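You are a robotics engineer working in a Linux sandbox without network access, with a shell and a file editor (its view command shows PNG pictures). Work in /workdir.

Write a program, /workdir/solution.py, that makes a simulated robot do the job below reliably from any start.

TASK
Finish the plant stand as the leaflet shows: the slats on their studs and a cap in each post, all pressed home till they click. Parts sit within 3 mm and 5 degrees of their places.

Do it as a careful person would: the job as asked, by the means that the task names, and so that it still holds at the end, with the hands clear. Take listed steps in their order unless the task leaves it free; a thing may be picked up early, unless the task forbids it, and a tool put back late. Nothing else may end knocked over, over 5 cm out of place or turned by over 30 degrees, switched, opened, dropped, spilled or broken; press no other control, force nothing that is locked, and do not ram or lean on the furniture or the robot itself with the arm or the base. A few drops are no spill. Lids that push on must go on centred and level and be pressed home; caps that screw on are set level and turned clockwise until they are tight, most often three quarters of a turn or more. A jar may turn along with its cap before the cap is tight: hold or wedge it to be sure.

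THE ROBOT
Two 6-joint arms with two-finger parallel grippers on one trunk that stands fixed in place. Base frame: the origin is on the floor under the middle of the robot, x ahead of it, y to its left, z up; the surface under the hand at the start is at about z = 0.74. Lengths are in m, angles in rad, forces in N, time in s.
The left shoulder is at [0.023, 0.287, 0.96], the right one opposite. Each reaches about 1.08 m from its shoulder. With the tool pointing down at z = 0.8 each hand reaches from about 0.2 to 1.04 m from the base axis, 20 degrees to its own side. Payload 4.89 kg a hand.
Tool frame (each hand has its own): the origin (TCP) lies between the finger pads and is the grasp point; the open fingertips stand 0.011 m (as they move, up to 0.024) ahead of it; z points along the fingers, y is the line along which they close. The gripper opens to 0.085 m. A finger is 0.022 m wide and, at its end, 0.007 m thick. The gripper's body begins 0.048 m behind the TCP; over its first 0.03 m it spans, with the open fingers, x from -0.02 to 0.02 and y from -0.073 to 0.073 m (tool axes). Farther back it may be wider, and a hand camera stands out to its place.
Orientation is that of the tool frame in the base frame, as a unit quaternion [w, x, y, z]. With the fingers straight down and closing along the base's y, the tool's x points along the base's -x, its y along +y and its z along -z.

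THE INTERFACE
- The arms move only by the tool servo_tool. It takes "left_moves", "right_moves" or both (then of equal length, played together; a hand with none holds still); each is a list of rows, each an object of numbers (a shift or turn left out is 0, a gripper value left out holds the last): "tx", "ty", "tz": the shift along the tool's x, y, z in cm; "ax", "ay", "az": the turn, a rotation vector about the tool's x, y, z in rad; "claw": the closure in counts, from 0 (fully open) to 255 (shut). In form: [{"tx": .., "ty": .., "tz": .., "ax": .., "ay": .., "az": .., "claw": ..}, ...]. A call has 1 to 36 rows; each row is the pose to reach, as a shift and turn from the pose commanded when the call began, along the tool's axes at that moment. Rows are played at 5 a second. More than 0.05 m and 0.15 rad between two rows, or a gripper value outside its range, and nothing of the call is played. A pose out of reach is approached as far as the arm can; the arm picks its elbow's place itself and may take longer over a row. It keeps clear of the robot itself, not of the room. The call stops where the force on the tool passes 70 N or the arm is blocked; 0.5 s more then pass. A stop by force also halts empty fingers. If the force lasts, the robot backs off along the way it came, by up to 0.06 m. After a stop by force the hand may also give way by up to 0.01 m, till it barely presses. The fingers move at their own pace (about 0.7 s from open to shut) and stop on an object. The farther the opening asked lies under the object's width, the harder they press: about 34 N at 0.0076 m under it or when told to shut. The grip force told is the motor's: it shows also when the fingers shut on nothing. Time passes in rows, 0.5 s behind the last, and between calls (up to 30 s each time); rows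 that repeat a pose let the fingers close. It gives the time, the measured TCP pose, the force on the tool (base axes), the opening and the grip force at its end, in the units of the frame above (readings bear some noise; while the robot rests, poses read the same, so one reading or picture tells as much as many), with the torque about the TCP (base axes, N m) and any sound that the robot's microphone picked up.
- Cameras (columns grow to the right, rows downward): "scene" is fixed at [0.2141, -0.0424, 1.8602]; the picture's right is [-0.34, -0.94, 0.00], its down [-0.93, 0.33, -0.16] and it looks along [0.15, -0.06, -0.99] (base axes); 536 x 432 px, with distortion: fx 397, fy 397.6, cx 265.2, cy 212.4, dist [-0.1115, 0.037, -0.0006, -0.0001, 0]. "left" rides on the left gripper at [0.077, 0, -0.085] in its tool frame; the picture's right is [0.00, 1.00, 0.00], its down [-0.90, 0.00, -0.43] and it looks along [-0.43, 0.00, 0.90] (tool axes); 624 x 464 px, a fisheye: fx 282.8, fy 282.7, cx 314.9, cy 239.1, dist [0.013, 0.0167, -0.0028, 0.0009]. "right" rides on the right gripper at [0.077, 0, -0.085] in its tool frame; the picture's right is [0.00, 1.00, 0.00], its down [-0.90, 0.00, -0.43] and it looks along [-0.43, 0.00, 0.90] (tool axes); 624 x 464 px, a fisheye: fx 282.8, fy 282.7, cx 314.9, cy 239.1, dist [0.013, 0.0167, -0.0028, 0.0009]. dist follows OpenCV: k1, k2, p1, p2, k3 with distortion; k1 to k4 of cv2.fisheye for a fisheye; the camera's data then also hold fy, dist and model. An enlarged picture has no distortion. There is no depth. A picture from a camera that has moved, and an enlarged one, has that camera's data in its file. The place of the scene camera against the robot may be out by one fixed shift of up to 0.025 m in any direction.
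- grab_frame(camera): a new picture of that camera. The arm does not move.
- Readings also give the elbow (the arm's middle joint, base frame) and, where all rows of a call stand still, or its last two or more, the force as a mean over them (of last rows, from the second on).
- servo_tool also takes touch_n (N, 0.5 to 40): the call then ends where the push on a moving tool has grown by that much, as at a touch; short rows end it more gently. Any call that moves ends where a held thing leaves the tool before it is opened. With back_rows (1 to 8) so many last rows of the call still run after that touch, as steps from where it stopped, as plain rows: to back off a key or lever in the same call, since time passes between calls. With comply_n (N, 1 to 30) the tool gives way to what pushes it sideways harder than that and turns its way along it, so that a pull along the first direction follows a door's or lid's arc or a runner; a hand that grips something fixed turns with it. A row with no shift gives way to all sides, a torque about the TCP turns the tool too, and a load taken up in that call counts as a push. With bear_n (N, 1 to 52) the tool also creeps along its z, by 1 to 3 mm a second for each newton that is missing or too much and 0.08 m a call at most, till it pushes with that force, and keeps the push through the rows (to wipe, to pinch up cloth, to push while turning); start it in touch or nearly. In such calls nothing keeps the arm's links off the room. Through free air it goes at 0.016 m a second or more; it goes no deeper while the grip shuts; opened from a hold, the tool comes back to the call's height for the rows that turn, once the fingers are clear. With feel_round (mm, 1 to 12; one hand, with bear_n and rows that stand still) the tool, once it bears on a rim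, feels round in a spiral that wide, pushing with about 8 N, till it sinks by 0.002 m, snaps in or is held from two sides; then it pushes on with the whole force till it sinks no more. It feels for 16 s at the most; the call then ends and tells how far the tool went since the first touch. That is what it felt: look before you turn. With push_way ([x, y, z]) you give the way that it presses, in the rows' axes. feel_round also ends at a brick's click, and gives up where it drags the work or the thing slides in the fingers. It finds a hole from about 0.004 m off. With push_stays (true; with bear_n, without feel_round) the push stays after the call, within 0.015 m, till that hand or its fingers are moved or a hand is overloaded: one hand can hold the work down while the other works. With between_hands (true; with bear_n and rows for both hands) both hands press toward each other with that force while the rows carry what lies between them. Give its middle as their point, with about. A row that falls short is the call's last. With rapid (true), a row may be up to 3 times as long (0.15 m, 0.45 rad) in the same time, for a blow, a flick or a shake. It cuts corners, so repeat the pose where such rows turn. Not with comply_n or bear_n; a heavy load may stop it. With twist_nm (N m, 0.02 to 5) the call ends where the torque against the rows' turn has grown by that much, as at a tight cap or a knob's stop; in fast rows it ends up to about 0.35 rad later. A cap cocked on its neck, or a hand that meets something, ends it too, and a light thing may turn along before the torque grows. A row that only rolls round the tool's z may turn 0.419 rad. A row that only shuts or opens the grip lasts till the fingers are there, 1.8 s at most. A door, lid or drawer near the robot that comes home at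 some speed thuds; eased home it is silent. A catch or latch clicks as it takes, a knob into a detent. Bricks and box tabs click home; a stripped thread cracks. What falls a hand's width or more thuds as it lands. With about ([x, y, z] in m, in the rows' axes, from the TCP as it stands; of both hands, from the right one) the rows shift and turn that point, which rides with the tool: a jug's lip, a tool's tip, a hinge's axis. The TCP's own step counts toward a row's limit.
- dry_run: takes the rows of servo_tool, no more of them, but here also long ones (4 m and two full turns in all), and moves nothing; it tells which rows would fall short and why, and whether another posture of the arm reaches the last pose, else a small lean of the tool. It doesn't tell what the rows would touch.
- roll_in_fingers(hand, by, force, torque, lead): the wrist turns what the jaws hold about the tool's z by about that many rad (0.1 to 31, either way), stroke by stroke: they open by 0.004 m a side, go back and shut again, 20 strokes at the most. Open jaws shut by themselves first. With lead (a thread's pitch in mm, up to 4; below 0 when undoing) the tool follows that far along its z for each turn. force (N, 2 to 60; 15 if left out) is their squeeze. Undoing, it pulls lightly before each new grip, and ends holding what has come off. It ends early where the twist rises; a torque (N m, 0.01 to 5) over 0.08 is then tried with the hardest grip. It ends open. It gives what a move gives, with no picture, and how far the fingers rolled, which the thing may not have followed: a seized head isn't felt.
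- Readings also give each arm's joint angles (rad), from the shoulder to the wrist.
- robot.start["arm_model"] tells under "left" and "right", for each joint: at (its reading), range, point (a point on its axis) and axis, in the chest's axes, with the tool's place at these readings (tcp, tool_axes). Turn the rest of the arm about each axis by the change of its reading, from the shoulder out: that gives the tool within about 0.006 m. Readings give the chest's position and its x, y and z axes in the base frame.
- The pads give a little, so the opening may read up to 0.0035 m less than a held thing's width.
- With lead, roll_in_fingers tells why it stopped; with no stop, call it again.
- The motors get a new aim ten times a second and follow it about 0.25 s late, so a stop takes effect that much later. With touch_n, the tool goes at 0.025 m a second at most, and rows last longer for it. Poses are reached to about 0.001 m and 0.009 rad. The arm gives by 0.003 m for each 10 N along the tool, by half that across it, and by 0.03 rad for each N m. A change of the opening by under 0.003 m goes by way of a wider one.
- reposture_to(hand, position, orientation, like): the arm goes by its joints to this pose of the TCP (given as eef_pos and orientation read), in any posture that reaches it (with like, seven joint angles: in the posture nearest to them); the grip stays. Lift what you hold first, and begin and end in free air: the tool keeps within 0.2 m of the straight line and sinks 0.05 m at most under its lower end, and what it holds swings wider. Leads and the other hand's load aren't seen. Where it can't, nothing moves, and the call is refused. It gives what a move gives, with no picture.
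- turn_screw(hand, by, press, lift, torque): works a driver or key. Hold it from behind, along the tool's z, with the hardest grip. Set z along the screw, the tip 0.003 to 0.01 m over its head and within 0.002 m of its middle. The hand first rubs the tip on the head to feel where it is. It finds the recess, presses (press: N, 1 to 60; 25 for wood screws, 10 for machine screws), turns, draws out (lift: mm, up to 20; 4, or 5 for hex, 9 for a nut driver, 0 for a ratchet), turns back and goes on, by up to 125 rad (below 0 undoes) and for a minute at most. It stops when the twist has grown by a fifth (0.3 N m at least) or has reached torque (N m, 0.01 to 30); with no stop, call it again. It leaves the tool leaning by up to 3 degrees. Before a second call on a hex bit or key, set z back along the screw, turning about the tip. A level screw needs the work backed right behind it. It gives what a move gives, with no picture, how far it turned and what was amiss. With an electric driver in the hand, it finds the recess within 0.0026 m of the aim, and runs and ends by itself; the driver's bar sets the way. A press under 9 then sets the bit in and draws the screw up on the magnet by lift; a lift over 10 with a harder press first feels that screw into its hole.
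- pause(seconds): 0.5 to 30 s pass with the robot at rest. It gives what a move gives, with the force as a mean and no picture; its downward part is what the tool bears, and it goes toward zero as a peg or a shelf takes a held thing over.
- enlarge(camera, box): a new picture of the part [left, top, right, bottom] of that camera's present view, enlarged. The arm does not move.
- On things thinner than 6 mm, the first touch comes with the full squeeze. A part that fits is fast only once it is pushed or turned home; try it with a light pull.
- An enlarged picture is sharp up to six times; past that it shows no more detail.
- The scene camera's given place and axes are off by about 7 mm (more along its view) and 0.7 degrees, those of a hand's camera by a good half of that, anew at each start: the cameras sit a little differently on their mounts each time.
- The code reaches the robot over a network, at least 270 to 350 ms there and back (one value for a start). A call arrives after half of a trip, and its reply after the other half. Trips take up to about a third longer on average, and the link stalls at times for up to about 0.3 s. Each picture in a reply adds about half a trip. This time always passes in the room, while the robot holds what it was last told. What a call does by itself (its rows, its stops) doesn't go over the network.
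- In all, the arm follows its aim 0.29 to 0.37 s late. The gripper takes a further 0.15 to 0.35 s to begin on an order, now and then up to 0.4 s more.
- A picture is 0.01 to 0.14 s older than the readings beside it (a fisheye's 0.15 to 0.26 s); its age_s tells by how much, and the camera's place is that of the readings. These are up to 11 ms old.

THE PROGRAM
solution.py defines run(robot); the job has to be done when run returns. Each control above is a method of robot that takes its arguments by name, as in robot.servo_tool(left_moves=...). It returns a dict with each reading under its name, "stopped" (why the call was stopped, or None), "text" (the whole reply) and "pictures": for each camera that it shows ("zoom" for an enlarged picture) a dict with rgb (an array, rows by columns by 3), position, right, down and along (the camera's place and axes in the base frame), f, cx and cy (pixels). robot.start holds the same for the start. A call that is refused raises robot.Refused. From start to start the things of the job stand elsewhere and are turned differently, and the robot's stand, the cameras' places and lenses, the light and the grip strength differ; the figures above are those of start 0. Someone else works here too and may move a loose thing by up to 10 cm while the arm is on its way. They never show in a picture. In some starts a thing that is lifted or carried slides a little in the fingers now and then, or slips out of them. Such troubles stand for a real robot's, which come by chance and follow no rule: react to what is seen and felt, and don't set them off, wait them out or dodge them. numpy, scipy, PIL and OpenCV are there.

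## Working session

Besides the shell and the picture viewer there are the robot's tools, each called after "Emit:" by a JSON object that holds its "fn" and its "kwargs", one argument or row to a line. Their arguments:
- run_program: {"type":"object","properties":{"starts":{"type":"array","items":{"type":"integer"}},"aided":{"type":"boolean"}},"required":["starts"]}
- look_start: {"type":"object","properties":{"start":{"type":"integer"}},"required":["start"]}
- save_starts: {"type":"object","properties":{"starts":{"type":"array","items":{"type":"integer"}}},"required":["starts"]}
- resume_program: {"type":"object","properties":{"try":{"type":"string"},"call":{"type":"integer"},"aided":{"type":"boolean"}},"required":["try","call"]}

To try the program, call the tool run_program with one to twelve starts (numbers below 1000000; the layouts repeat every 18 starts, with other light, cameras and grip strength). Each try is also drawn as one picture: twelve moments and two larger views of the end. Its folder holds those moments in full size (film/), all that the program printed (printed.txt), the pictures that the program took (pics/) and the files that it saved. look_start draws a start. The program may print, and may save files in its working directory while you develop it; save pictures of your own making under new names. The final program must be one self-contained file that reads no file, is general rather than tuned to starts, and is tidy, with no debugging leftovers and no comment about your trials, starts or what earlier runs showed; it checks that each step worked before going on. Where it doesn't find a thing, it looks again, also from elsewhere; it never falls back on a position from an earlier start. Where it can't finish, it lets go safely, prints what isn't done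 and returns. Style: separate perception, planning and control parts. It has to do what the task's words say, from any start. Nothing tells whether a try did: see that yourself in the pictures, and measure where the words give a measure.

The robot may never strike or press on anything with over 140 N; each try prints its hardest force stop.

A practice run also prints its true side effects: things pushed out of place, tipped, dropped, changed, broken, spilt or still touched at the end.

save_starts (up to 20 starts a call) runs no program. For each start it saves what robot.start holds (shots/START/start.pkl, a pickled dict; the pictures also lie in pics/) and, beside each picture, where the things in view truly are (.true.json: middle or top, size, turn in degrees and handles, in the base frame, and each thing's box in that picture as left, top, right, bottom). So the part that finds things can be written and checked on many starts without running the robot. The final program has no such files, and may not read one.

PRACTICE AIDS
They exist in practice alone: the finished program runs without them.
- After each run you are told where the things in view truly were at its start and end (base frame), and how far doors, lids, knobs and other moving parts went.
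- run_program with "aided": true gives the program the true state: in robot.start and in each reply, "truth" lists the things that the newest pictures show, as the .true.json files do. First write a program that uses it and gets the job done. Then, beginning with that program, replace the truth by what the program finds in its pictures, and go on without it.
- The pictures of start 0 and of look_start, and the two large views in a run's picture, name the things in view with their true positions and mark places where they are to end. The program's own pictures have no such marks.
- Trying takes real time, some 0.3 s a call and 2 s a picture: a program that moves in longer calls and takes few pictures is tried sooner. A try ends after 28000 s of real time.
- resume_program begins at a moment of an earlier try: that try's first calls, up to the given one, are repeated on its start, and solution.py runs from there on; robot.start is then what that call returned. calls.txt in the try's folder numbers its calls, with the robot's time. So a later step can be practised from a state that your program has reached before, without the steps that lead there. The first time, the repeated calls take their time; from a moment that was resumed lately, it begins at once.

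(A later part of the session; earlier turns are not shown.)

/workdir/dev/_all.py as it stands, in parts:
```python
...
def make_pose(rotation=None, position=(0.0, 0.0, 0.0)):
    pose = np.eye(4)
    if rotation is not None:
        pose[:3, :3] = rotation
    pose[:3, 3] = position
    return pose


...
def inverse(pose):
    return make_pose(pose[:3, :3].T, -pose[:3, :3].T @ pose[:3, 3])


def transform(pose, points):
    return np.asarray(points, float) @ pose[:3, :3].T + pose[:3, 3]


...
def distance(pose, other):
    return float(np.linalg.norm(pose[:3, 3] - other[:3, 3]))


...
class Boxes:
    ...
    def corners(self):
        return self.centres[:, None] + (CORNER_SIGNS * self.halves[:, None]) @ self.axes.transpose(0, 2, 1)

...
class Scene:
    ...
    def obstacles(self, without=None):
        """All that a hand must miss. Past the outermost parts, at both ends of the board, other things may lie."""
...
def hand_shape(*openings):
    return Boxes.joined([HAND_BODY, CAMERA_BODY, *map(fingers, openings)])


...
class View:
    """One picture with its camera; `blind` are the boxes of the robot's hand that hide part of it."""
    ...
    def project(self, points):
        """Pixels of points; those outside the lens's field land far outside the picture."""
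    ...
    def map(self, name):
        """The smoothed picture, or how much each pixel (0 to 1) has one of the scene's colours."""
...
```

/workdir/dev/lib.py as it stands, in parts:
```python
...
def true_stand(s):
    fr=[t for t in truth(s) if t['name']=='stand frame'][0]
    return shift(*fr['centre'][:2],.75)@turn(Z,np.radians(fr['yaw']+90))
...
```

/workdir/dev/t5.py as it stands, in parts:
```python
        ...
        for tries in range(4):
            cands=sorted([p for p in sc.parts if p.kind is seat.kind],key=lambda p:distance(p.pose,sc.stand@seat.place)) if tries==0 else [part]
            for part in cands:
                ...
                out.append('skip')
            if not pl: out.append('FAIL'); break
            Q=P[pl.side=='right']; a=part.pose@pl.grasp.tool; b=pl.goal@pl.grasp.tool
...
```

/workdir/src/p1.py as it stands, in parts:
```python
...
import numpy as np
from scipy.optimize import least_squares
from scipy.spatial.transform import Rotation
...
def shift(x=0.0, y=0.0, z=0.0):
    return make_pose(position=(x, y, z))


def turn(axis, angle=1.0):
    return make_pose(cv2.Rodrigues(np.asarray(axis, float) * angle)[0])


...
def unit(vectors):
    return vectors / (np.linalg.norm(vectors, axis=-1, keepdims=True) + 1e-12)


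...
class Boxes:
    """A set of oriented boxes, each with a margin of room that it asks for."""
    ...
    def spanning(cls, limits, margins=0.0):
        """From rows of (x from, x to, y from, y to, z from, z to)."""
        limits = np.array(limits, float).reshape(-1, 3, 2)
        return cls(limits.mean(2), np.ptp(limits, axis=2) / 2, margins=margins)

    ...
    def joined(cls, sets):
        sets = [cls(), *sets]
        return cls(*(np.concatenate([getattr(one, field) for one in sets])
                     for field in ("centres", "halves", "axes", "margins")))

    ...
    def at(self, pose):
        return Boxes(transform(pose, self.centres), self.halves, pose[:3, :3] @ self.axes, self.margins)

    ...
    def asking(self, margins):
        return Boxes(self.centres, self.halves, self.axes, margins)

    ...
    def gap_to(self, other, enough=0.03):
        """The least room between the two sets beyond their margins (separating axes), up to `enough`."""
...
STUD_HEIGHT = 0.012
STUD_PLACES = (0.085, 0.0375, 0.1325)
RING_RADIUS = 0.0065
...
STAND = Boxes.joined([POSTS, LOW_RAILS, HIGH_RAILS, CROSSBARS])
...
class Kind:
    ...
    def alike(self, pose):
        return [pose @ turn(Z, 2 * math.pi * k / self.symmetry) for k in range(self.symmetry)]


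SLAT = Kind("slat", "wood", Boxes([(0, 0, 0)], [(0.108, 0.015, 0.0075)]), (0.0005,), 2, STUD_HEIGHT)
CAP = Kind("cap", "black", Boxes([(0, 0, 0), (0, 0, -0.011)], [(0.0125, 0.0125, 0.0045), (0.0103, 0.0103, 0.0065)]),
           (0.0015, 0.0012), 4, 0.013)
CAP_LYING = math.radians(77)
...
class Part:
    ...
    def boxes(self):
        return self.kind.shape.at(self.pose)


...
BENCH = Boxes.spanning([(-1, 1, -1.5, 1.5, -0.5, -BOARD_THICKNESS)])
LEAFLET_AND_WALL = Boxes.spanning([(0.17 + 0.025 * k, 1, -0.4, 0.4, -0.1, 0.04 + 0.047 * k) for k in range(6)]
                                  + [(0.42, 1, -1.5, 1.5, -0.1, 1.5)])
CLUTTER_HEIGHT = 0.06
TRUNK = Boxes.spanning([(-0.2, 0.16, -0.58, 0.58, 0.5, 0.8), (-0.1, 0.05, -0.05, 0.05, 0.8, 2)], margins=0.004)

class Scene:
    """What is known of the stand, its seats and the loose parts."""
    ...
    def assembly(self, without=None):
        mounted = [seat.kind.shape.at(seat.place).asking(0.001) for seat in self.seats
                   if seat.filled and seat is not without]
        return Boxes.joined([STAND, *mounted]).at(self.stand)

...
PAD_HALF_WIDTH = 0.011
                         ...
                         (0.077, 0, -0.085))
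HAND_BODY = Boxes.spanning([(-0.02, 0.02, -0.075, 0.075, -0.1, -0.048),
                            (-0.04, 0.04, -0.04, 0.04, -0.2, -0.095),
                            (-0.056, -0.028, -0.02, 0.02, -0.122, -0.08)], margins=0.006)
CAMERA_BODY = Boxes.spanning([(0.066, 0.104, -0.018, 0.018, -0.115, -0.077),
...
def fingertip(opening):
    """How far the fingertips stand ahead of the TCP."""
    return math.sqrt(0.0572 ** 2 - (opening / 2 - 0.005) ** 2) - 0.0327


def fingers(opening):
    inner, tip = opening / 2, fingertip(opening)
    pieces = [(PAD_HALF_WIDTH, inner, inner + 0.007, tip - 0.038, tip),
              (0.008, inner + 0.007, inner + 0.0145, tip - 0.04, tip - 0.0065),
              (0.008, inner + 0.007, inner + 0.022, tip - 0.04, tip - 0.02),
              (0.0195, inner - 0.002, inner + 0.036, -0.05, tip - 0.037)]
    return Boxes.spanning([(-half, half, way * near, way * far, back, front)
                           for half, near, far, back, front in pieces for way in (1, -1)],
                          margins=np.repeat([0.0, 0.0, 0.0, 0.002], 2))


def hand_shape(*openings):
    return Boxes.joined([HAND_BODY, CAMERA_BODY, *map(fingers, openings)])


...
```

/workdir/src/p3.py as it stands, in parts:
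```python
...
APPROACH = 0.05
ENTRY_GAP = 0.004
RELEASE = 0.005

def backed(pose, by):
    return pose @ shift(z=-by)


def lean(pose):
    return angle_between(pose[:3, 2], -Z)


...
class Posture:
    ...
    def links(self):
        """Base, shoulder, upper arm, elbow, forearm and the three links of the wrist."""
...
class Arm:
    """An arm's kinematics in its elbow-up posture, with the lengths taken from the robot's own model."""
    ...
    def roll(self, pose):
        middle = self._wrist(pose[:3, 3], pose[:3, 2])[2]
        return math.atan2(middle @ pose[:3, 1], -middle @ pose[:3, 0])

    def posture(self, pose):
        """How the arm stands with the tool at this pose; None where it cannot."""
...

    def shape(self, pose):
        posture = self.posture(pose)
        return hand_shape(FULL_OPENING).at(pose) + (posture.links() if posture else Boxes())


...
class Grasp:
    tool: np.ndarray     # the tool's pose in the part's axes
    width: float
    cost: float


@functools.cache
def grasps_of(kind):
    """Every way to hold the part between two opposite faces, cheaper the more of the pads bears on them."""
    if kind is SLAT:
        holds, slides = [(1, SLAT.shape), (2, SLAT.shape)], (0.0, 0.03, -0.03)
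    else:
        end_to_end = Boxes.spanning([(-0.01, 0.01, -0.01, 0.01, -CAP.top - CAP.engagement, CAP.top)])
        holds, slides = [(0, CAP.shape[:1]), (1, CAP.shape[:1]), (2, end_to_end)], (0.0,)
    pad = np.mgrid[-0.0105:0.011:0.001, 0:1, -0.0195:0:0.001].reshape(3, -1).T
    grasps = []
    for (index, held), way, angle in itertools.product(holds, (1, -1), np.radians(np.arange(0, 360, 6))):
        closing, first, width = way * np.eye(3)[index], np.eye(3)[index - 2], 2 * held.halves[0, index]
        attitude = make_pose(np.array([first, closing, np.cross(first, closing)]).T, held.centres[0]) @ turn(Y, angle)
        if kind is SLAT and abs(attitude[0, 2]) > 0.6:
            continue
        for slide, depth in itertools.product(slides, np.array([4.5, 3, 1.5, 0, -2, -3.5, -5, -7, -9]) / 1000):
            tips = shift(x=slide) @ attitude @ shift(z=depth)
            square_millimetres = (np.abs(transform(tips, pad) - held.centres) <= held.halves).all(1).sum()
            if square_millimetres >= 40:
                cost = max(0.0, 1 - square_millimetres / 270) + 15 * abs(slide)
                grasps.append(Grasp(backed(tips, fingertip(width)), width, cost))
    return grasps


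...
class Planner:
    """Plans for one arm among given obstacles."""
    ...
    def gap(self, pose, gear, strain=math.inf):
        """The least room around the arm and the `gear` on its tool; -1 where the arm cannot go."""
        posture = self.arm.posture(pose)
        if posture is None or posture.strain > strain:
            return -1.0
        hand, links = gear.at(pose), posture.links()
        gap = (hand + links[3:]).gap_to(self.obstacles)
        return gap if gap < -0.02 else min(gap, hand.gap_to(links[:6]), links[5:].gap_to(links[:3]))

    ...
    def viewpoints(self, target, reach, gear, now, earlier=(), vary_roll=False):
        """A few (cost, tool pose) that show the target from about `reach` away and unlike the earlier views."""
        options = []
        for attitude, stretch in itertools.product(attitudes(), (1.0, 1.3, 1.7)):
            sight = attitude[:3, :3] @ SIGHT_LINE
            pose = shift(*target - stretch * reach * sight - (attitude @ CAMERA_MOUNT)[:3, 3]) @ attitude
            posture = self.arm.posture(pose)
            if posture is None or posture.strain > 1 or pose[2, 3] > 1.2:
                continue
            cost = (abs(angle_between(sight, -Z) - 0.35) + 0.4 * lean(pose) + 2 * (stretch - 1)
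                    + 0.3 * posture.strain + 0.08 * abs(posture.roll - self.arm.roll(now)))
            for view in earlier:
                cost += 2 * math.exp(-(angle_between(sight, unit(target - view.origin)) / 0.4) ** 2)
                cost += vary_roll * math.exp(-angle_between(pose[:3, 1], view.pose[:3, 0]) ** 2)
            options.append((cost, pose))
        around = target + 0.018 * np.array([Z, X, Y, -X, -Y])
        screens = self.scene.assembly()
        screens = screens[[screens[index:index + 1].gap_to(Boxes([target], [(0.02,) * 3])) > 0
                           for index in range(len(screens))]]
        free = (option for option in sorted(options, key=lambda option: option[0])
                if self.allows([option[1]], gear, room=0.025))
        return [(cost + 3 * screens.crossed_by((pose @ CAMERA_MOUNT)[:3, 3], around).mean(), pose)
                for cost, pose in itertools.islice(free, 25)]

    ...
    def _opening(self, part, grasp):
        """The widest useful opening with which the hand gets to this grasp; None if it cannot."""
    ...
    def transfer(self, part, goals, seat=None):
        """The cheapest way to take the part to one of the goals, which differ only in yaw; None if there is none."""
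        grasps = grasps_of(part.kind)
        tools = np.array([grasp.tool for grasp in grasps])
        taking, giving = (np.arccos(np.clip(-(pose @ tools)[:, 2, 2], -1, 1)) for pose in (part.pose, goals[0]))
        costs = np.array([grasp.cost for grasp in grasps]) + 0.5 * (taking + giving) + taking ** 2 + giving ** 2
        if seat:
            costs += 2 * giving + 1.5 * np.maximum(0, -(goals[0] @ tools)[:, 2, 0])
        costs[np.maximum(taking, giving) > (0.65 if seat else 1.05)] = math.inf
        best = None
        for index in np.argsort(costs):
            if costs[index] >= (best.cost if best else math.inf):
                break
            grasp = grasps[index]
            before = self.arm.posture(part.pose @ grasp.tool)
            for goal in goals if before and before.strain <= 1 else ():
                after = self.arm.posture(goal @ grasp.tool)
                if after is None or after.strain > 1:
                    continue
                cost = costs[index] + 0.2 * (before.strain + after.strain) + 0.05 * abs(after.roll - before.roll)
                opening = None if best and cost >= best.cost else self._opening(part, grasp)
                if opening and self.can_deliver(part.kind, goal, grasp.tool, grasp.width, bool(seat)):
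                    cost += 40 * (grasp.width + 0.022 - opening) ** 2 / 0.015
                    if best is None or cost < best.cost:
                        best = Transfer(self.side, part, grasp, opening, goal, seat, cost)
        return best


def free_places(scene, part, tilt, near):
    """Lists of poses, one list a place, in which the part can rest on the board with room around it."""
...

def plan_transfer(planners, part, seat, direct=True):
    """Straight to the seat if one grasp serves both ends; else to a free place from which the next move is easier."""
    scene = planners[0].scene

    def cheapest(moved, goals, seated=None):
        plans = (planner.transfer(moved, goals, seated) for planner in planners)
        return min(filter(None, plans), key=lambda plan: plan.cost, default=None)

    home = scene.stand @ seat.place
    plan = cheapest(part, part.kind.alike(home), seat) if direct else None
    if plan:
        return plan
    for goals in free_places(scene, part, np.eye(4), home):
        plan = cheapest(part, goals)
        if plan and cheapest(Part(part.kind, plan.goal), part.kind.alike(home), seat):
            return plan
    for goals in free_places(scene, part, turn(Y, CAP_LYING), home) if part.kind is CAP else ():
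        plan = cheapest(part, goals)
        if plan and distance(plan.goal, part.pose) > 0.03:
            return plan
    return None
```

```bash
cd /workdir; python3 - <<'E'
s=open('src/p3.py').read()
s=s.replace("hand.gap_to(links[:6])","hand.gap_to(links[:5])")
s=s.replace("RELEASE = 0.005","RELEASE = 0.0036")
s=s.replace("(0.0, 0.03, -0.03)","(0.0, 0.03, -0.03, 0.06, -0.06, 0.09, -0.09)")
s=s.replace("cost = max(0.0, 1 - square_millimetres / 270) + 15 * abs(slide)","cost = max(0.0, 1 - square_millimetres / 195) + 15 * (abs(slide) + 0.0045 - depth)")
s=s.replace("Grasp(backed(tips, fingertip(width)), width, cost)","Grasp(backed(tips, fingertip(width)), width, abs(slide), cost)")
s=s.replace('''    width: float
    cost: float


@functools''','''    width: float
    off_centre: float
    cost: float


@functools''')
s=s.replace('''        costs[np.maximum(taking''','''            costs[[grasp.off_centre > 0.04 for grasp in grasps]] = math.inf
        costs[np.maximum(taking''')
i=s.index('def plan_transfer')
s=s[:i]+'''def plan_transfer(planners, part, seat, stops=2):
    """Straight to the seat if one grasp serves both ends; else to the first of at most so many stops on the board."""
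    def cheapest(goals, seated=None):
        plans = (planner.transfer(part, goals, seated) for planner in planners)
        return min(filter(None, plans), key=lambda plan: plan.cost, default=None)

    scene = planners[0].scene
    home = scene.stand @ seat.place
    plan = cheapest(part.kind.alike(home), seat)
    if plan:
        return plan
    tilts = [np.eye(4), turn(Y, CAP_LYING)] if part.kind is CAP else [np.eye(4)]
    for further, tilt in enumerate(tilts[:stops]):
        for goals in free_places(scene, part, tilt, home):
            plans = filter(None, (cheapest([goal]) for goal in goals))
            for plan in sorted(plans, key=lambda plan: plan.cost):
                if plan_transfer(planners, Part(part.kind, plan.goal), seat, further):
                    return plan
    return None
'''
open('src/p3.py','w').write(s)
s=open('src/p1.py').read()
s=s.replace('''seat.kind.shape.at(seat.place).asking(0.001) for seat in self.seats
                   if seat.filled and seat is not without]
        return Boxes.joined([STAND, *mounted]).at(self.stand)''','''seat.kind.shape.at(seat.place) for seat in self.seats if seat.filled and seat is not without]
        return Boxes.joined([STAND, *mounted]).at(self.stand).asking(0.0005)''')
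s=s.replace("STUD_PLACES = (0.085, 0.0375, 0.1325)","STUD_PLACES = (0.0375, 0.1325, 0.085)")
open('src/p1.py','w').write(s)
E
python3 dev/t5.py
```

```text
0 2s r0/0,d5,o22 r0/0,d5,o22 l0/0,d5,o22 l0/0,d5,o22 l0/0,d5,o22 r0/0,d5,o22 l0/0,d3,o22 r5/5,d1,o22 l0/0,d3,o22 r12/12,d0,o22 r0/0,d3,o22 r12/11,d2,o22
1 2s l0/0,d2,o7 l0/0,d5,o22 l0/0,d5,o22 r0/0,d5,o22 r0/0,d5,o22 r0/0,d-3,o14 l5/5,d1,o7 l0/0,d3,o22 r23/23,d-4,o22 r0/0,d3,o22 r12/12,d2,o22 l12/12,d2,o22
2 4s r0/0,d5,o22 l0/0,d5,o22 l0/0,d5,o22 l0/0,d5,o22 r0/0,d5,o22 r0/0,d5,o22 l0/0,d3,o22 r5/5,d1,o22 *r35/41,d-2,o22 l0/0,d3,o22 *l4/4,d3,o14 *l17/59,d-7,o22 r0/0,d3,o22 r0/0,d3,o22 r0/0,d3,o22
3 2s l0/0,d5,o22 l0/0,d5,o22 r0/0,d5,o22 r0/0,d5,o22 r0/0,d5,o22 l10/0,d-5,o22 l0/0,d3,o14 l0/0,d3,o22 *l29/48,d-3,o22 l0/0,d3,o22 l0/0,d3,o22 r0/0,d3,o22 *r41/36,d4,o22 l0/0,d3,o22
4 13s r0/0,d5,o22 r0/0,d5,o22 skip l0/0,d5,o22 skip l0/0,d5,o22 skip r0/0,d5,o22 skip FAIL l0/0,d3,o22 r17/17,d0,o22 r0/0,d3,o22 r0/0,d3,o22 *r29/48,d-2,o22 r0/0,d3,o22 *r23/53,d-2,o22 l0/0,d3,o22
5 5s r0/0,d5,o22 r0/0,d5,o22 l0/0,d5,o22 l0/0,d5,o22 r0/0,d5,o22 r0/0,d-5,o22 r0/0,d3,o22 r0/0,d3,o22 r0/0,d3,o22 *l35/41,d-4,o22 r0/0,d3,o22 *r19/19,d1,o22 *r35/41,d4,o22 r0/0,d3,o22 skip FAIL
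6 6s l0/0,d4,o22 l12/12,d3,o22 r0/0,d5,o22 r0/0,d5,o22 skip skip FAIL skip skip FAIL l17/17,d0,o22 l0/0,d3,o22 r30/30,d-2,o22 l0/0,d3,o22 r0/0,d3,o22 *l35/41,d5,o14 l0/0,d3,o22
7 12s r0/0,d5,o22 l0/0,d5,o22 l0/0,d5,o22 l0/0,d5,o22 l0/0,d5,o22 l5/5,d-8,o14 l35/35,d-3,o14 *r27/27,d2,o22 *l58/18,d0,o22 r0/0,d3,o22 r6/5,d1,o22 *l43/43,d-2,o22 *l35/41,d5,o22 l0/0,d3,o22 NOROUTE00 *r11/11,d0,o22 *r41/36,d4,o22 l0/0,d3,o22 r0/0,d3,o22
8 2s r0/0,d5,o22 l0/0,d5,o22 l0/0,d3,o22 r0/0,d5,o22 r0/0,d5,o22 l0/0,d-5,o22 *l23/53,d-5,o22 l0/0,d3,o22 r0/0,d3,o22 l5/5,d1,o22 NOROUTE00 r12/12,d2,o22 NOROUTE00 r0/0,d3,o22 l0/0,d3,o22
9 3s r0/0,d5,o22 r0/0,d5,o22 l0/0,d5,o22 r0/0,d5,o22 r0/0,d5,o22 r0/0,d5,o22 r0/0,d3,o22 *r17/59,d-2,o22 NOROUTE10 r0/0,d3,o22 *r59/59,d-5,o22 r0/0,d3,o22 r0/0,d3,o22 r0/0,d3,o22 r0/0,d3,o22
10 7s skip r0/0,d5,o22 l0/0,d5,o22 *l17/17,d-33,o22 NOROUTE00 r0/0,d5,o22 r0/0,d5,o22 r0/0,d5,o22 l0/0,d5,o22 r0/0,d3,o22 r0/0,d3,o22 NOROUTE00 r12/12,d2,o22 l6/6,d1,o22 NOROUTE00 r0/0,d3,o22 l0/0,d3,o22
11 4s l0/0,d4,o22 l12/12,d3,o22 l17/17,d3,o22 r0/0,d5,o22 r0/0,d5,o22 skip FAIL r11/11,d2,o14 l0/0,d3,o22 r24/24,d-4,o22 *r35/41,d1,o14 l5/5,d1,o22 *l35/41,d5,o22 NOROUTE10 r0/0,d3,o22 l30/30,d-2,o22
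12 4s r0/0,d5,o22 l0/0,d5,o22 l0/0,d5,o22 l0/0,d5,o22 skip l0/0,d-3,o14 skip FAIL l18/18,d-2,o14 r0/0,d3,o22 l5/5,d1,o22 l12/12,d2,o22 r24/24,d-2,o22 l12/12,d2,o14
13 5s r0/0,d5,o22 l0/0,d5,o22 l0/0,d5,o22 l0/0,d5,o22 r0/0,d5,o22 r10/0,d-3,o22 r6/5,d1,o22 r0/0,d3,o22 *l1/1,d4,o22 *l41/36,d4,o22 l0/0,d3,o22 l5/5,d1,o22 NOROUTE00 r11/11,d2,o22 r0/0,d3,o22 NOROUTE00
14 2s l0/0,d-2,o22 l0/0,d5,o22 l0/0,d5,o22 l0/0,d5,o22 l0/0,d5,o22 r0/0,d5,o22 l6/6,d1,o22 l17/17,d0,o22 l24/24,d-2,o22 r6/6,d1,o22 l0/0,d3,o22 l0/0,d3,o22
15 2s l0/0,d4,o22 l0/0,d5,o22 *l30/30,d-45,o7 l0/0,d5,o22 r5/5,d1,o22 r0/0,d4,o22 *l0/0,d-5,o22 l12/12,d-3,o22 l18/18,d0,o22 l0/0,d3,o22 l30/30,d-2,o22 r0/0,d3,o22 r23/23,d-2,o22 l11/11,d2,o22
16 10s r0/0,d5,o22 r0/0,d5,o22 r0/0,d5,o22 NOROUTE00 l0/0,d5,o22 l0/0,d5,o22 l0/0,d5,o22 r0/0,d3,o22 *r14/14,d-5,o22 *l17/59,d4,o22 r0/0,d3,o22 *r22/22,d0,o22 NOROUTE10 *l41/36,d4,o22 r0/0,d3,o22 r30/30,d-4,o22 r0/0,d3,o22 l30/30,d-2,o22
17 5s r0/0,d5,o22 l0/0,d5,o22 l0/0,d5,o22 l0/0,d5,o22 l0/0,d5,o22 l0/0,d5,o22 *l29/48,d-2,o22 l0/0,d3,o22 r6/6,d1,o22 l12/12,d2,o22 NOROUTE00 *r32/32,d-5,o22 NOROUTE10 *l17/59,d-7,o22 r0/0,d3,o22 NOROUTE00 r0/0,d3,o22 r0/0,d3,o22
```

```bash
cd /workdir; python3 - <<'E'
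s=open('src/p3.py').read()
s=s.replace('''                cost = costs[index] + 0.2 * (before.strain + after.strain) + 0.05 * abs(after.roll - before.roll)
''','''                cost = (costs[index] + 0.2 * (before.strain + after.strain) + 0.05 * abs(after.roll - before.roll)
                        + self.arm.crossing(part.pose) + self.arm.crossing(goal))
''')
s=s.replace('''    def shape(self, pose):''','''    def crossing(self, pose):
        """A cost for reaching over toward the other arm."""
        return max(0.0, 0.2 - pose[1, 3] / self.shoulder[1] * 0.6)

    def shape(self, pose):''')
s=s.replace("+ 0.3 * posture.strain + 0.08 * abs(posture.roll - self.arm.roll(now)))","+ 0.3 * posture.strain + 0.08 * abs(posture.roll - self.arm.roll(now)) + self.arm.crossing(pose))")
open('src/p3.py','w').write(s)
s=open('dev/t5.py').read()
s=s.replace("key=lambda p:distance(p.pose,sc.stand@seat.place)","key=lambda p:-(inverse(sc.stand)@p.pose)[1,3]")
s=s.replace("            dep=","""            if not(r1 and r2):
                def why(pose,gear):
                    po=Q.arm.posture(pose)
                    if po is None: return 'noIK'
                    H=gear.at(pose); L=po.links(); g=[(H+L[3:]).gap_to(Q.obstacles[i:i+1]) for i in range(len(Q.obstacles))]; i=np.argmin(g)
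                    return (pose[:3,3].round(2),round(g[i],3),Q.obstacles.centres[i].round(2),round(H.gap_to(L[:5]),3),round(L[5:].gap_to(L[:3]),3),round(po.roll,2))
                print('   ',bool(r1),bool(r2),why(backed(a,APPROACH),hand_shape(pl.opening)),why(end,hand_shape(pl.grasp.width)))
            dep=""")
s=s.replace("if not pl: out.append('FAIL'); break","if not pl: out.append('FAIL'); pickle.dump((s,[(p.kind.name,p.pose) for p in sc.parts],part.pose,[x.filled for x in sc.seats]),open(f'/tmp/fail{s}.pkl','wb')); break")
open('dev/t5.py','w').write(s)
E
python3 dev/t5.py
```

```text
0 2s l0/0,d5,o22 l0/0,d5,o22 l0/0,d5,o22 r0/0,d5,o22 r0/0,d5,o22 r0/0,d5,o22 l0/0,d3,o22 l6/6,d1,o22 r0/0,d3,o22 r12/12,d0,o22 r0/0,d3,o22 r12/11,d2,o22
1 7s l0/0,d5,o22 l0/0,d5,o22 skip r5/5,d1,o22 skip r0/0,d5,o22 skip r0/0,d-3,o14 skip FAIL l5/5,d1,o7 l0/0,d3,o22 r23/23,d-2,o22 r18/18,d0,o22 r12/12,d2,o22 r0/0,d3,o22
2 5s l0/0,d5,o22 l0/0,d5,o22 l0/0,d5,o22 r0/0,d5,o22 r0/0,d5,o22 r0/0,d5,o22 l0/0,d3,o22 *l4/4,d3,o14 *l41/36,d4,o22 l0/0,d3,o22 l12/12,d2,o22 *r35/41,d-2,o22 r5/5,d1,o22 r0/0,d3,o22 r0/0,d3,o22
3 2s l10/0,d-5,o22 l0/0,d5,o22 l0/0,d5,o22 r0/0,d5,o22 r0/0,d5,o22 r0/0,d5,o22 l0/0,d3,o22 l0/0,d3,o14 *l29/48,d-3,o22 l0/0,d3,o22 r0/0,d3,o22 *r41/36,d4,o22 r0/0,d3,o22 r0/0,d3,o22
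    True False (array([0.29, 0.27, 0.83]), 0.007, array([-0.02,  0.  ,  1.4 ]), 0.03, 0.03, 0.92) (array([ 0.6 , -0.01,  0.98]), 0.03, array([ 0.45, -0.01,  0.74]), 0.03, 0.03, 0.39)
4 11s l0/0,d5,o22 l0/0,d5,o22 l0/0,d5,o22 skip r0/0,d5,o22 skip r0/0,d5,o22 skip FAIL *l29/48,d-3,o22 l0/0,d3,o22 l0/0,d3,o22 r17/17,d0,o22 NOROUTE10 l0/0,d3,o22 r0/0,d3,o22 *r35/41,d4,o7 r0/0,d3,o22
5 4s l0/0,d5,o22 l0/0,d5,o22 l0/0,d5,o22 r0/0,d5,o22 r0/0,d5,o22 r0/0,d-5,o22 l0/0,d3,o22 l0/0,d3,o22 l0/0,d3,o22 *l35/41,d-4,o22 l0/0,d3,o22 *r19/19,d1,o22 *r35/41,d4,o22 r0/0,d3,o22 skip FAIL
6 9s skip l12/12,d3,o22 skip l0/0,d4,o22 skip r0/0,d5,o22 skip r0/0,d5,o22 skip skip FAIL skip skip FAIL l17/17,d0,o22 *l35/41,d5,o14 l0/0,d3,o22 r0/0,d3,o22 r30/30,d-2,o22 r0/0,d3,o22 r0/0,d3,o22
7 12s l5/5,d-8,o14 l0/0,d5,o22 l0/0,d5,o22 r0/0,d5,o22 r0/0,d5,o22 r0/0,d5,o22 *l43/43,d-2,o22 *l29/48,d5,o22 l0/0,d3,o22 l35/35,d-3,o14 *l22/22,d0,o22 *l41/36,d4,o22 l0/0,d3,o22 l6/5,d1,o22 *r11/11,d0,o22 *r41/36,d4,o22 r0/0,d3,o22 r0/0,d3,o22
8 2s l0/0,d-5,o22 l0/0,d5,o22 l0/0,d5,o22 r0/0,d3,o22 r0/0,d5,o22 r0/0,d5,o22 l0/0,d3,o22 l12/12,d2,o22 *l23/53,d-5,o22 l0/0,d3,o22 r0/0,d3,o22 r5/5,d1,o22 r0/0,d3,o22
9 3s l0/0,d5,o22 l0/0,d5,o22 l0/0,d5,o22 r0/0,d5,o22 r0/0,d5,o22 r0/0,d5,o22 l0/0,d3,o22 l0/0,d3,o22 *r17/59,d-2,o22 r0/0,d3,o22 *r59/59,d-5,o22 r0/0,d3,o22 r0/0,d3,o22 r0/0,d3,o22
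    False False (array([ 0.4 , -0.23,  0.83]), 0.011, array([-0.02,  0.  ,  1.4 ]), 0.03, 0.03, 0.48) (array([0.64, 0.31, 0.83]), 0.004, array([ 1.12, -0.01,  0.77]), 0.03, 0.03, 0.04)
10 4s l0/0,d5,o22 l0/0,d5,o22 l0/0,d5,o22 *l17/17,d-33,o22 NOROUTE00 l0/0,d5,o22 r0/0,d5,o22 r0/0,d5,o22 l0/0,d3,o22 l5/5,d1,o22 r0/0,d3,o22 r12/12,d2,o22 r12/12,d2,o22 r0/0,d3,o22
11 4s l12/12,d-3,o22 l12/12,d3,o22 l0/0,d4,o22 r0/0,d5,o22 r0/0,d5,o22 skip FAIL l18/18,d0,o22 l30/30,d-2,o22 r0/0,d3,o7 r24/24,d-4,o22 *r35/41,d1,o14 r0/0,d3,o22 *r46/30,d4,o22 r0/0,d3,o22
12 3s l0/0,d-3,o14 l0/0,d5,o22 l0/0,d5,o22 r0/0,d5,o22 r0/0,d5,o22 skip FAIL l12/12,d2,o14 l18/18,d-2,o14 l0/0,d3,o22 l5/5,d1,o22 r12/12,d2,o22 r24/24,d-2,o22
13 4s l0/0,d5,o22 l0/0,d5,o22 l0/0,d5,o22 r0/0,d5,o22 r0/0,d5,o22 r10/0,d-3,o22 l0/0,d3,o22 l6/5,d1,o22 l0/0,d3,o22 *l1/1,d4,o22 *l17/59,d-7,o22 l0/0,d3,o22 r5/5,d1,o22 r11/11,d2,o22
14 2s l0/0,d5,o22 l0/0,d-2,o22 l0/0,d4,o22 r0/0,d5,o22 r0/0,d5,o22 r0/0,d5,o22 l0/0,d3,o22 l6/6,d1,o22 l17/17,d0,o22 l6/6,d1,o22 r24/24,d-2,o22 r0/0,d3,o22
15 1s l0/0,d-5,o22 l0/0,d5,o22 l0/0,d5,o22 r12/12,d2,o22 r0/0,d4,o22 r5/5,d1,o22 l12/12,d2,o22 l18/18,d0,o22 l30/30,d-2,o22 r6/6,d1,o22 r24/24,d-2,o22 r0/0,d3,o22
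16 10s l0/0,d5,o22 l0/0,d5,o22 l0/0,d5,o22 r0/0,d5,o22 r0/0,d5,o22 r0/0,d5,o22 l30/30,d-2,o22 l6/6,d1,o22 *r22/22,d-7,o14 *r46/30,d3,o22 l0/0,d3,o22 *l14/14,d4,o22 *l17/59,d-7,o22 l0/0,d3,o22 r30/30,d-4,o22 r0/0,d3,o22
17 6s l0/0,d5,o22 l0/0,d5,o22 l0/0,d5,o22 r0/0,d5,o22 r0/0,d5,o22 r0/0,d5,o22 *l32/32,d-2,o22 *l46/30,d4,o22 l0/0,d3,o22 *l29/48,d-2,o22 l0/0,d3,o22 l6/6,d1,o22 r12/12,d2,o22 r0/0,d3,o22 r0/0,d3,o22
```

```bash
cd /workdir; cat > dev/t7.py <<'E'
from lib import *
L=lambda f: pickle.load(open(f,'rb'))
m=np.array([-5.05,1.13,-2.62,1.91,-8.67,1.93])/1000
ims=[]
for n in ('g1','g2'):
    z=L(f'runs/007_start0/{n}.pkl'); v=View(z,m); T=make_pose(z['oR'],z['op'])
    # rectify onto the tool's yz plane
    ys,zs=np.meshgrid(np.arange(-.1,.1,.00033),np.arange(-.14,.04,.00033))
    px=v.project(transform(T,np.stack([0*ys,ys,zs],-1))).astype(np.float32)
    im=cv2.remap(v.rgb[:,:,::-1].copy(),px[...,0],px[...,1],cv2.INTER_LINEAR); im=(255*(im/255.)**.6).astype(np.uint8)
    for b in hand_shape(z['w']).corners():
        lo,hi=b.min(0),b.max(0); cv2.rectangle(im,(int((lo[1]+.1)/.00033),int((lo[2]+.14)/.00033)),(int((hi[1]+.1)/.00033),int((hi[2]+.14)/.00033)),(0,0,255),1)
    ims.append(im); print(z['w'],transform(inverse(T),v.origin))
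cv2.imwrite('pics/t.png',np.hstack(ims))
d=L('shots/0/start.pkl'); v=View(d['pictures']['scene'])
for p in ([0,0,.8],[0,0,1.2],[-.05,0,.8],[-.05,0,1.2],[.16,0,.8]): print(p,v.project(np.array(p)))
E
python3 dev/t7.py
```

```text
0.0851 [ 0.3562  0.0147 -0.1341]
0.0286 [ 0.3567  0.0142 -0.1342]
[0, 0, 0.8] [277.7751 362.041 ]
[0, 0, 1.2] [285.5713 413.795 ]
[-0.05, 0, 0.8] [284.3801 380.601 ]
[-0.05, 0, 1.2] [296.2835 443.8001]
[0.16, 0, 0.8] [256.9692 303.2133]
```

View /workdir/pics/t.png

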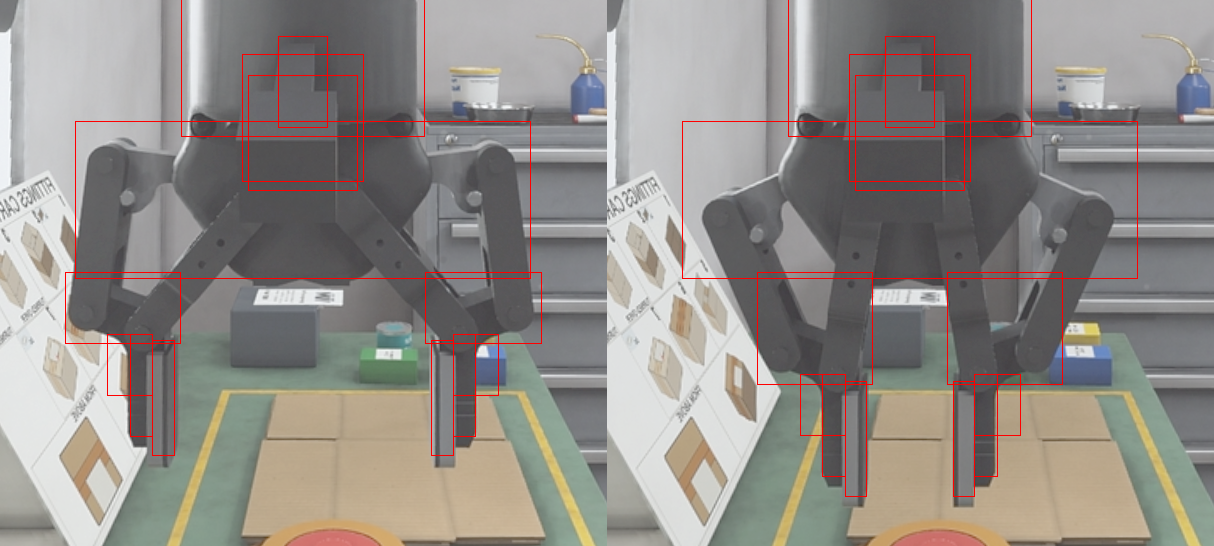

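```bash
cd /workdir; python3 - <<'E'
s=open('src/p1.py').read()
s=s.replace('''HAND_BODY = Boxes.spanning([(-0.02, 0.02, -0.075, 0.075, -0.1, -0.048),
                            (-0.04, 0.04, -0.04, 0.04, -0.2, -0.095),
                            (-0.056, -0.028, -0.02, 0.02, -0.122, -0.08)], margins=0.006)''','''HAND_BODY = Boxes.spanning([(-0.02, 0.02, -0.045, 0.045, -0.1, -0.048),
                            (-0.014, 0.014, -0.072, 0.072, -0.096, -0.064),
                            (-0.04, 0.04, -0.04, 0.04, -0.2, -0.095),
                            (-0.056, -0.028, -0.02, 0.02, -0.122, -0.08)], margins=0.005)''')
i=s.index('def fingers('); j=s.index('def hand_shape')
s=s[:i]+'''@functools.lru_cache(maxsize=64)
def fingers(opening):
    """Pad, back, joint and outer link of both fingers."""
    inner, tip = opening / 2, fingertip(opening)
    finger = Boxes.spanning([(-PAD_HALF_WIDTH, PAD_HALF_WIDTH, inner, inner + 0.007, tip - 0.038, tip),
                             (-0.008, 0.008, inner + 0.007, inner + 0.0145, tip - 0.04, tip - 0.0065),
                             (-0.0195, 0.0195, inner - 0.002, inner + 0.03, -0.05, tip - 0.037)], margins=(0, 0, 0.002))
    knuckle, joint = np.array([0, 0.064, -0.07]), np.array([0, inner + 0.029, tip - 0.046])
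    along = unit(joint - knuckle)
    finger += Boxes([(knuckle + joint) / 2], [(0.014, 0.008, np.linalg.norm(joint - knuckle) / 2 + 0.007)],
                    np.array([X, np.cross(along, X), along]).T, margins=0.002)
    return finger + finger.at(turn(Z, math.pi))


'''+s[j:]
s=s.replace("(-0.1, 0.05, -0.05, 0.05, 0.8, 2)","(-0.11, -0.045, -0.03, 0.03, 0.8, 2)")
s=s.replace('''LEAFLET_AND_WALL = Boxes.spanning([(0.17 + 0.025 * k, 1, -0.4, 0.4, -0.1, 0.04 + 0.047 * k) for k in range(6)]''','''LEAFLET_AND_WALL = Boxes.spanning([(0.17 + 0.025 * k, 1, -1.5, 1.5, -0.1, 0.04 + 0.047 * k) for k in range(6)]''')
open('src/p1.py','w').write(s)
s=open('src/p3.py').read()
s=s.replace('''def plan_transfer(''','''def parts_for(scene, seat):
    """The loose parts that fit the seat, first the one that leaves the shortest ways for all the rest."""
    parts = [part for part in scene.parts if part.kind is seat.kind]
    seats = [other for other in scene.seats if other.kind is seat.kind and not other.filled]
    ways = np.array([[distance(part.pose, scene.stand @ other.place) for other in seats] for part in parts])
    ways = ways.reshape(len(parts), len(seats))
    meant = [parts[row] for row, column in zip(*linear_sum_assignment(ways ** 2)) if seats[column] is seat]
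    return sorted(parts, key=lambda part: (part.failures, part not in meant, distance(part.pose, scene.stand @ seat.place)))


def plan_transfer(''')
open('src/p3.py','w').write(s)
s=open('src/p1.py').read().replace("import least_squares","import least_squares, linear_sum_assignment"); open('src/p1.py','w').write(s)
s=open('dev/t5.py').read()
s=s.replace("sorted([p for p in sc.parts if p.kind is seat.kind],key=lambda p:-(inverse(sc.stand)@p.pose)[1,3])","parts_for(sc,seat)")
open('dev/t5.py','w').write(s)
E
python3 dev/t5.py 1 4 5 6 10 11 12 14; cat > dev/t8.py <<'E'
from lib import *
import collections
for s in map(int,sys.argv[1:]):
    _,parts,pose,filled=pickle.load(open(f'/tmp/fail{s}.pkl','rb'))
    d=pickle.load(open(f'shots/{s}/start.pkl','rb'))
    chest=make_pose(np.array(d['chest axes']).T,d['chest position'])
    arms={h:Arm(d['arm_model'][h],chest) for h in('left','right')}
    sc=Scene(true_stand(s)); sc.board=sc.stand@shift(-.025)
    sc.parts=[Part(SLAT if k=='slat' else CAP,p) for k,p in parts]
    for x,f in zip(sc.seats,filled): x.filled=f
    part=[p for p in sc.parts if np.allclose(p.pose,pose)][0]
    print(s,'board-frame corners',transform(inverse(sc.board),part.boxes().corners()[0]).round(3).tolist())
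    for h,o in (('left','right'),('right','left')):
        Q=Planner(h,arms[h],sc,sc.obstacles(part)+arms[o].shape(arms[o].parking)); res=[]
        for g in grasps_of(part.kind):
            T=pose@g.tool
            if lean(T)>1.05: continue
            po=Q.arm.posture(T)
            if po and po.strain<=1: res.append((Q.gap(T,hand_shape(g.width,g.width+.007)),np.degrees(lean(T)),g.off_centre,g.cost,T,g))
        res.sort(key=lambda r:-r[0]); print(h,len(res),sum(r[0]>=0 for r in res),'max lean ok',max([r[1] for r in res if r[0]>=0],default=0))
        for r in res[:3]:
            H=hand_shape(r[5].width,r[5].width+.007).at(r[4]); G=np.array([[H[a:a+1].gap_to(Q.obstacles[i:i+1]) for i in range(len(Q.obstacles))] for a in range(len(H))]); a,i=np.unravel_index(G.argmin(),G.shape)
            print('  ',np.round(r[:4],4),a,i,Q.obstacles.centres[i].round(2),Q._opening(part,r[5]))
E
python3 dev/t8.py 4 5 6 11 12
```

```text
1 2s l0/0,d0,o22 l0/0,d5,o22 l0/0,d5,o22 r0/0,d5,o22 r5/5,d-5,o7 r0/0,d5,o22 l5/5,d1,o14 l0/0,d3,o22 r23/23,d-4,o22 r0/0,d3,o22 r12/12,d2,o22 r0/0,d3,o22
4 4s l0/0,d5,o22 l0/0,d5,o22 l0/0,d5,o22 *r23/23,d-35,o22 l0/0,d5,o22 r0/0,d5,o22 r0/0,d5,o22 l0/0,d3,o22 *l29/48,d-3,o22 l0/0,d3,o22 l0/0,d3,o22 r0/0,d3,o22 *r29/48,d-2,o22 r0/0,d3,o22 r0/0,d3,o22
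5 5s l0/0,d5,o22 l0/0,d5,o22 l0/0,d5,o22 r0/0,d5,o22 r0/0,d-5,o22 r0/0,d5,o22 l0/0,d3,o22 l0/0,d3,o22 l0/0,d3,o22 *r35/41,d-4,o22 r5/5,d1,o22 skip *r19/19,d1,o22 *r35/41,d4,o22 r0/0,d3,o22 skip FAIL
6 5s l0/0,d4,o22 skip l12/12,d3,o22 skip r0/0,d5,o22 skip r0/0,d5,o22 r17/12,d-8,o7 skip FAIL l17/17,d0,o22 *l35/41,d5,o14 l0/0,d3,o22 r18/18,d0,o22 l0/0,d3,o22 r0/0,d3,o22 r0/0,d3,o22
    True False (array([ 0.4 , -0.23,  0.83]), 0.016, array([ 0.44, -0.18,  0.82]), 0.03, 0.03, 0.49) (array([0.64, 0.31, 0.83]), 0.005, array([ 1.12, -0.01,  0.77]), 0.03, 0.03, 0.04)
10 4s l0/0,d5,o22 l0/0,d5,o22 l0/0,d5,o22 *l17/17,d-31,o22 NOROUTE10 l0/0,d5,o22 r0/0,d5,o22 r0/0,d5,o22 l0/0,d3,o22 l5/5,d1,o22 r12/12,d2,o22 r0/0,d3,o22 r0/0,d3,o22 r12/12,d2,o22
11 4s l0/0,d4,o22 l17/17,d3,o22 l12/12,d3,o22 r0/0,d5,o22 skip r0/0,d5,o22 skip FAIL l30/30,d-2,o22 l0/0,d3,o22 r18/18,d0,o22 l5/5,d1,o14 *r46/30,d4,o22 r0/0,d3,o22 *r35/41,d1,o14 r0/0,d3,o22
12 1s l0/0,d5,o22 l6/5,d-8,o14 l0/0,d5,o22 r0/0,d5,o22 r18/12,d-10,o7 r0/0,d5,o22 l12/12,d0,o7 l0/0,d3,o22 l0/0,d3,o22 l0/0,d3,o22 r12/12,d2,o22 l6/6,d1,o22
14 2s l0/0,d-2,o22 l0/0,d5,o22 l0/0,d5,o22 r0/0,d5,o22 r0/0,d5,o22 r0/0,d5,o22 l0/0,d3,o22 l6/6,d1,o22 l12/12,d2,o22 l6/6,d1,o22 r0/0,d3,o22 r24/24,d-2,o22
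4 board-frame corners [[-0.095, -0.221, 0.0], [-0.095, -0.221, 0.015], [-0.124, -0.228, 0.0], [-0.124, -0.228, 0.015], [-0.144, -0.01, 0.0], [-0.144, -0.01, 0.015], [-0.173, -0.017, 0.0], [-0.173, -0.017, 0.015]]
left 1337 69 max lean ok 36.000000000000014
   [ 0.0084 24.      0.09    2.3071] 6 0 [ 0.45 -0.01  0.74] 0.052
   [ 0.0084 24.      0.09    2.3071] 6 0 [ 0.45 -0.01  0.74] 0.052
   [ 0.0073 36.      0.09    2.3166] 6 0 [ 0.45 -0.01  0.74] None
right 1050 34 max lean ok 36.000000000000014
   [ 0.0073 36.      0.09    2.3166] 12 49 [0.3  0.02 0.77] 0.052
   [ 0.0073 36.      0.09    2.3166] 8 49 [0.3  0.02 0.77] 0.052
   [ 0.0056 36.      0.09    2.1584] 12 49 [0.3  0.02 0.77] 0.052
5 board-frame corners [[-0.153, -0.451, -0.001], [-0.153, -0.451, -0.01], [-0.177, -0.445, -0.001], [-0.177, -0.445, -0.01], [-0.159, -0.475, -0.001], [-0.159, -0.475, -0.01], [-0.183, -0.469, -0.001], [-0.183, -0.469, -0.01]]
left 248 20 max lean ok 29.999999999999993
   [0.0043 6.     0.     0.8103] 6 1 [ 0.45 -0.01  0.5 ] 0.047
   [0.0043 6.     0.     0.8103] 6 1 [ 0.45 -0.01  0.5 ] 0.047
   [ 0.0032 12.      0.      0.8052] 6 1 [ 0.45 -0.01  0.5 ] 0.047
right 83 0 max lean ok 0
   [-0.0117 60.      0.      0.1846] 3 0 [ 0.45 -0.01  0.74] None
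   [-0.013 60.     0.     0.284] 3 0 [ 0.45 -0.01  0.74] None
   [-0.0143 60.      0.      0.3886] 3 0 [ 0.45 -0.01  0.74] None
6 board-frame corners [[0.038, 0.463, -0.01], [0.038, 0.463, 0.005], [0.038, 0.433, -0.01], [0.038, 0.433, 0.005], [-0.178, 0.463, -0.01], [-0.178, 0.463, 0.005], [-0.178, 0.433, -0.01], [-0.178, 0.433, 0.005]]
left 624 0 max lean ok 0
   [-0.0096  0.      0.03    1.2694] 21 10 [1.85 0.54 0.73] None
   [-0.0096  0.      0.06    1.7194] 21 10 [1.85 0.54 0.73] None
   [-0.0096  0.      0.09    2.1694] 21 10 [1.85 0.54 0.73] None
right 0 0 max lean ok 0
11 board-frame corners [[-0.007, -0.429, -0.009], [-0.007, -0.436, 0.004], [-0.007, -0.403, 0.004], [-0.007, -0.409, 0.017], [0.209, -0.429, -0.009], [0.209, -0.436, 0.004], [0.209, -0.403, 0.004], [0.209, -0.409, 0.017]]
left 132 0 max lean ok 0
   [-0.0241 29.3624  0.09    2.1951] 21 9 [ 0.08 -1.23  0.73] None
   [-0.0241 29.3624  0.09    2.1951] 17 9 [ 0.08 -1.23  0.73] None
   [-0.0246 29.3624  0.09    2.0033] 21 9 [ 0.08 -1.23  0.73] None
right 395 0 max lean ok 0
   [-0.0225 27.      0.      0.8194] 21 9 [ 0.08 -1.23  0.73] None
   [-0.0225 27.      0.03    1.2694] 21 9 [ 0.08 -1.23  0.73] None
   [-0.0225 27.      0.06    1.7194] 21 9 [ 0.08 -1.23  0.73] None
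12 board-frame corners [[-0.121, -0.451, -0.007], [-0.121, -0.454, 0.008], [-0.125, -0.422, 0.0], [-0.125, -0.425, 0.015], [0.093, -0.421, -0.007], [0.093, -0.424, 0.008], [0.089, -0.392, 0.0], [0.089, -0.395, 0.015]]
left 70 0 max lean ok 0
   [-0.0212 38.2806  0.03    1.4115] 21 9 [ 0.83 -1.21  0.73] None
   [-0.0212 38.2806  0.03    1.4115] 17 9 [ 0.83 -1.21  0.73] None
   [-0.0213 38.2806  0.      0.045 ] 21 9 [ 0.83 -1.21  0.73] None
right 856 114 max lean ok 32.82810848110777
   [ 0.0067 18.3607  0.09    2.1951] 1 9 [ 0.83 -1.21  0.73] 0.052
   [ 0.0066 15.2079  0.09    2.2053] 21 9 [ 0.83 -1.21  0.73] 0.052
   [ 0.0061 15.2079  0.09    2.0136] 21 9 [ 0.83 -1.21  0.73] 0.052
```

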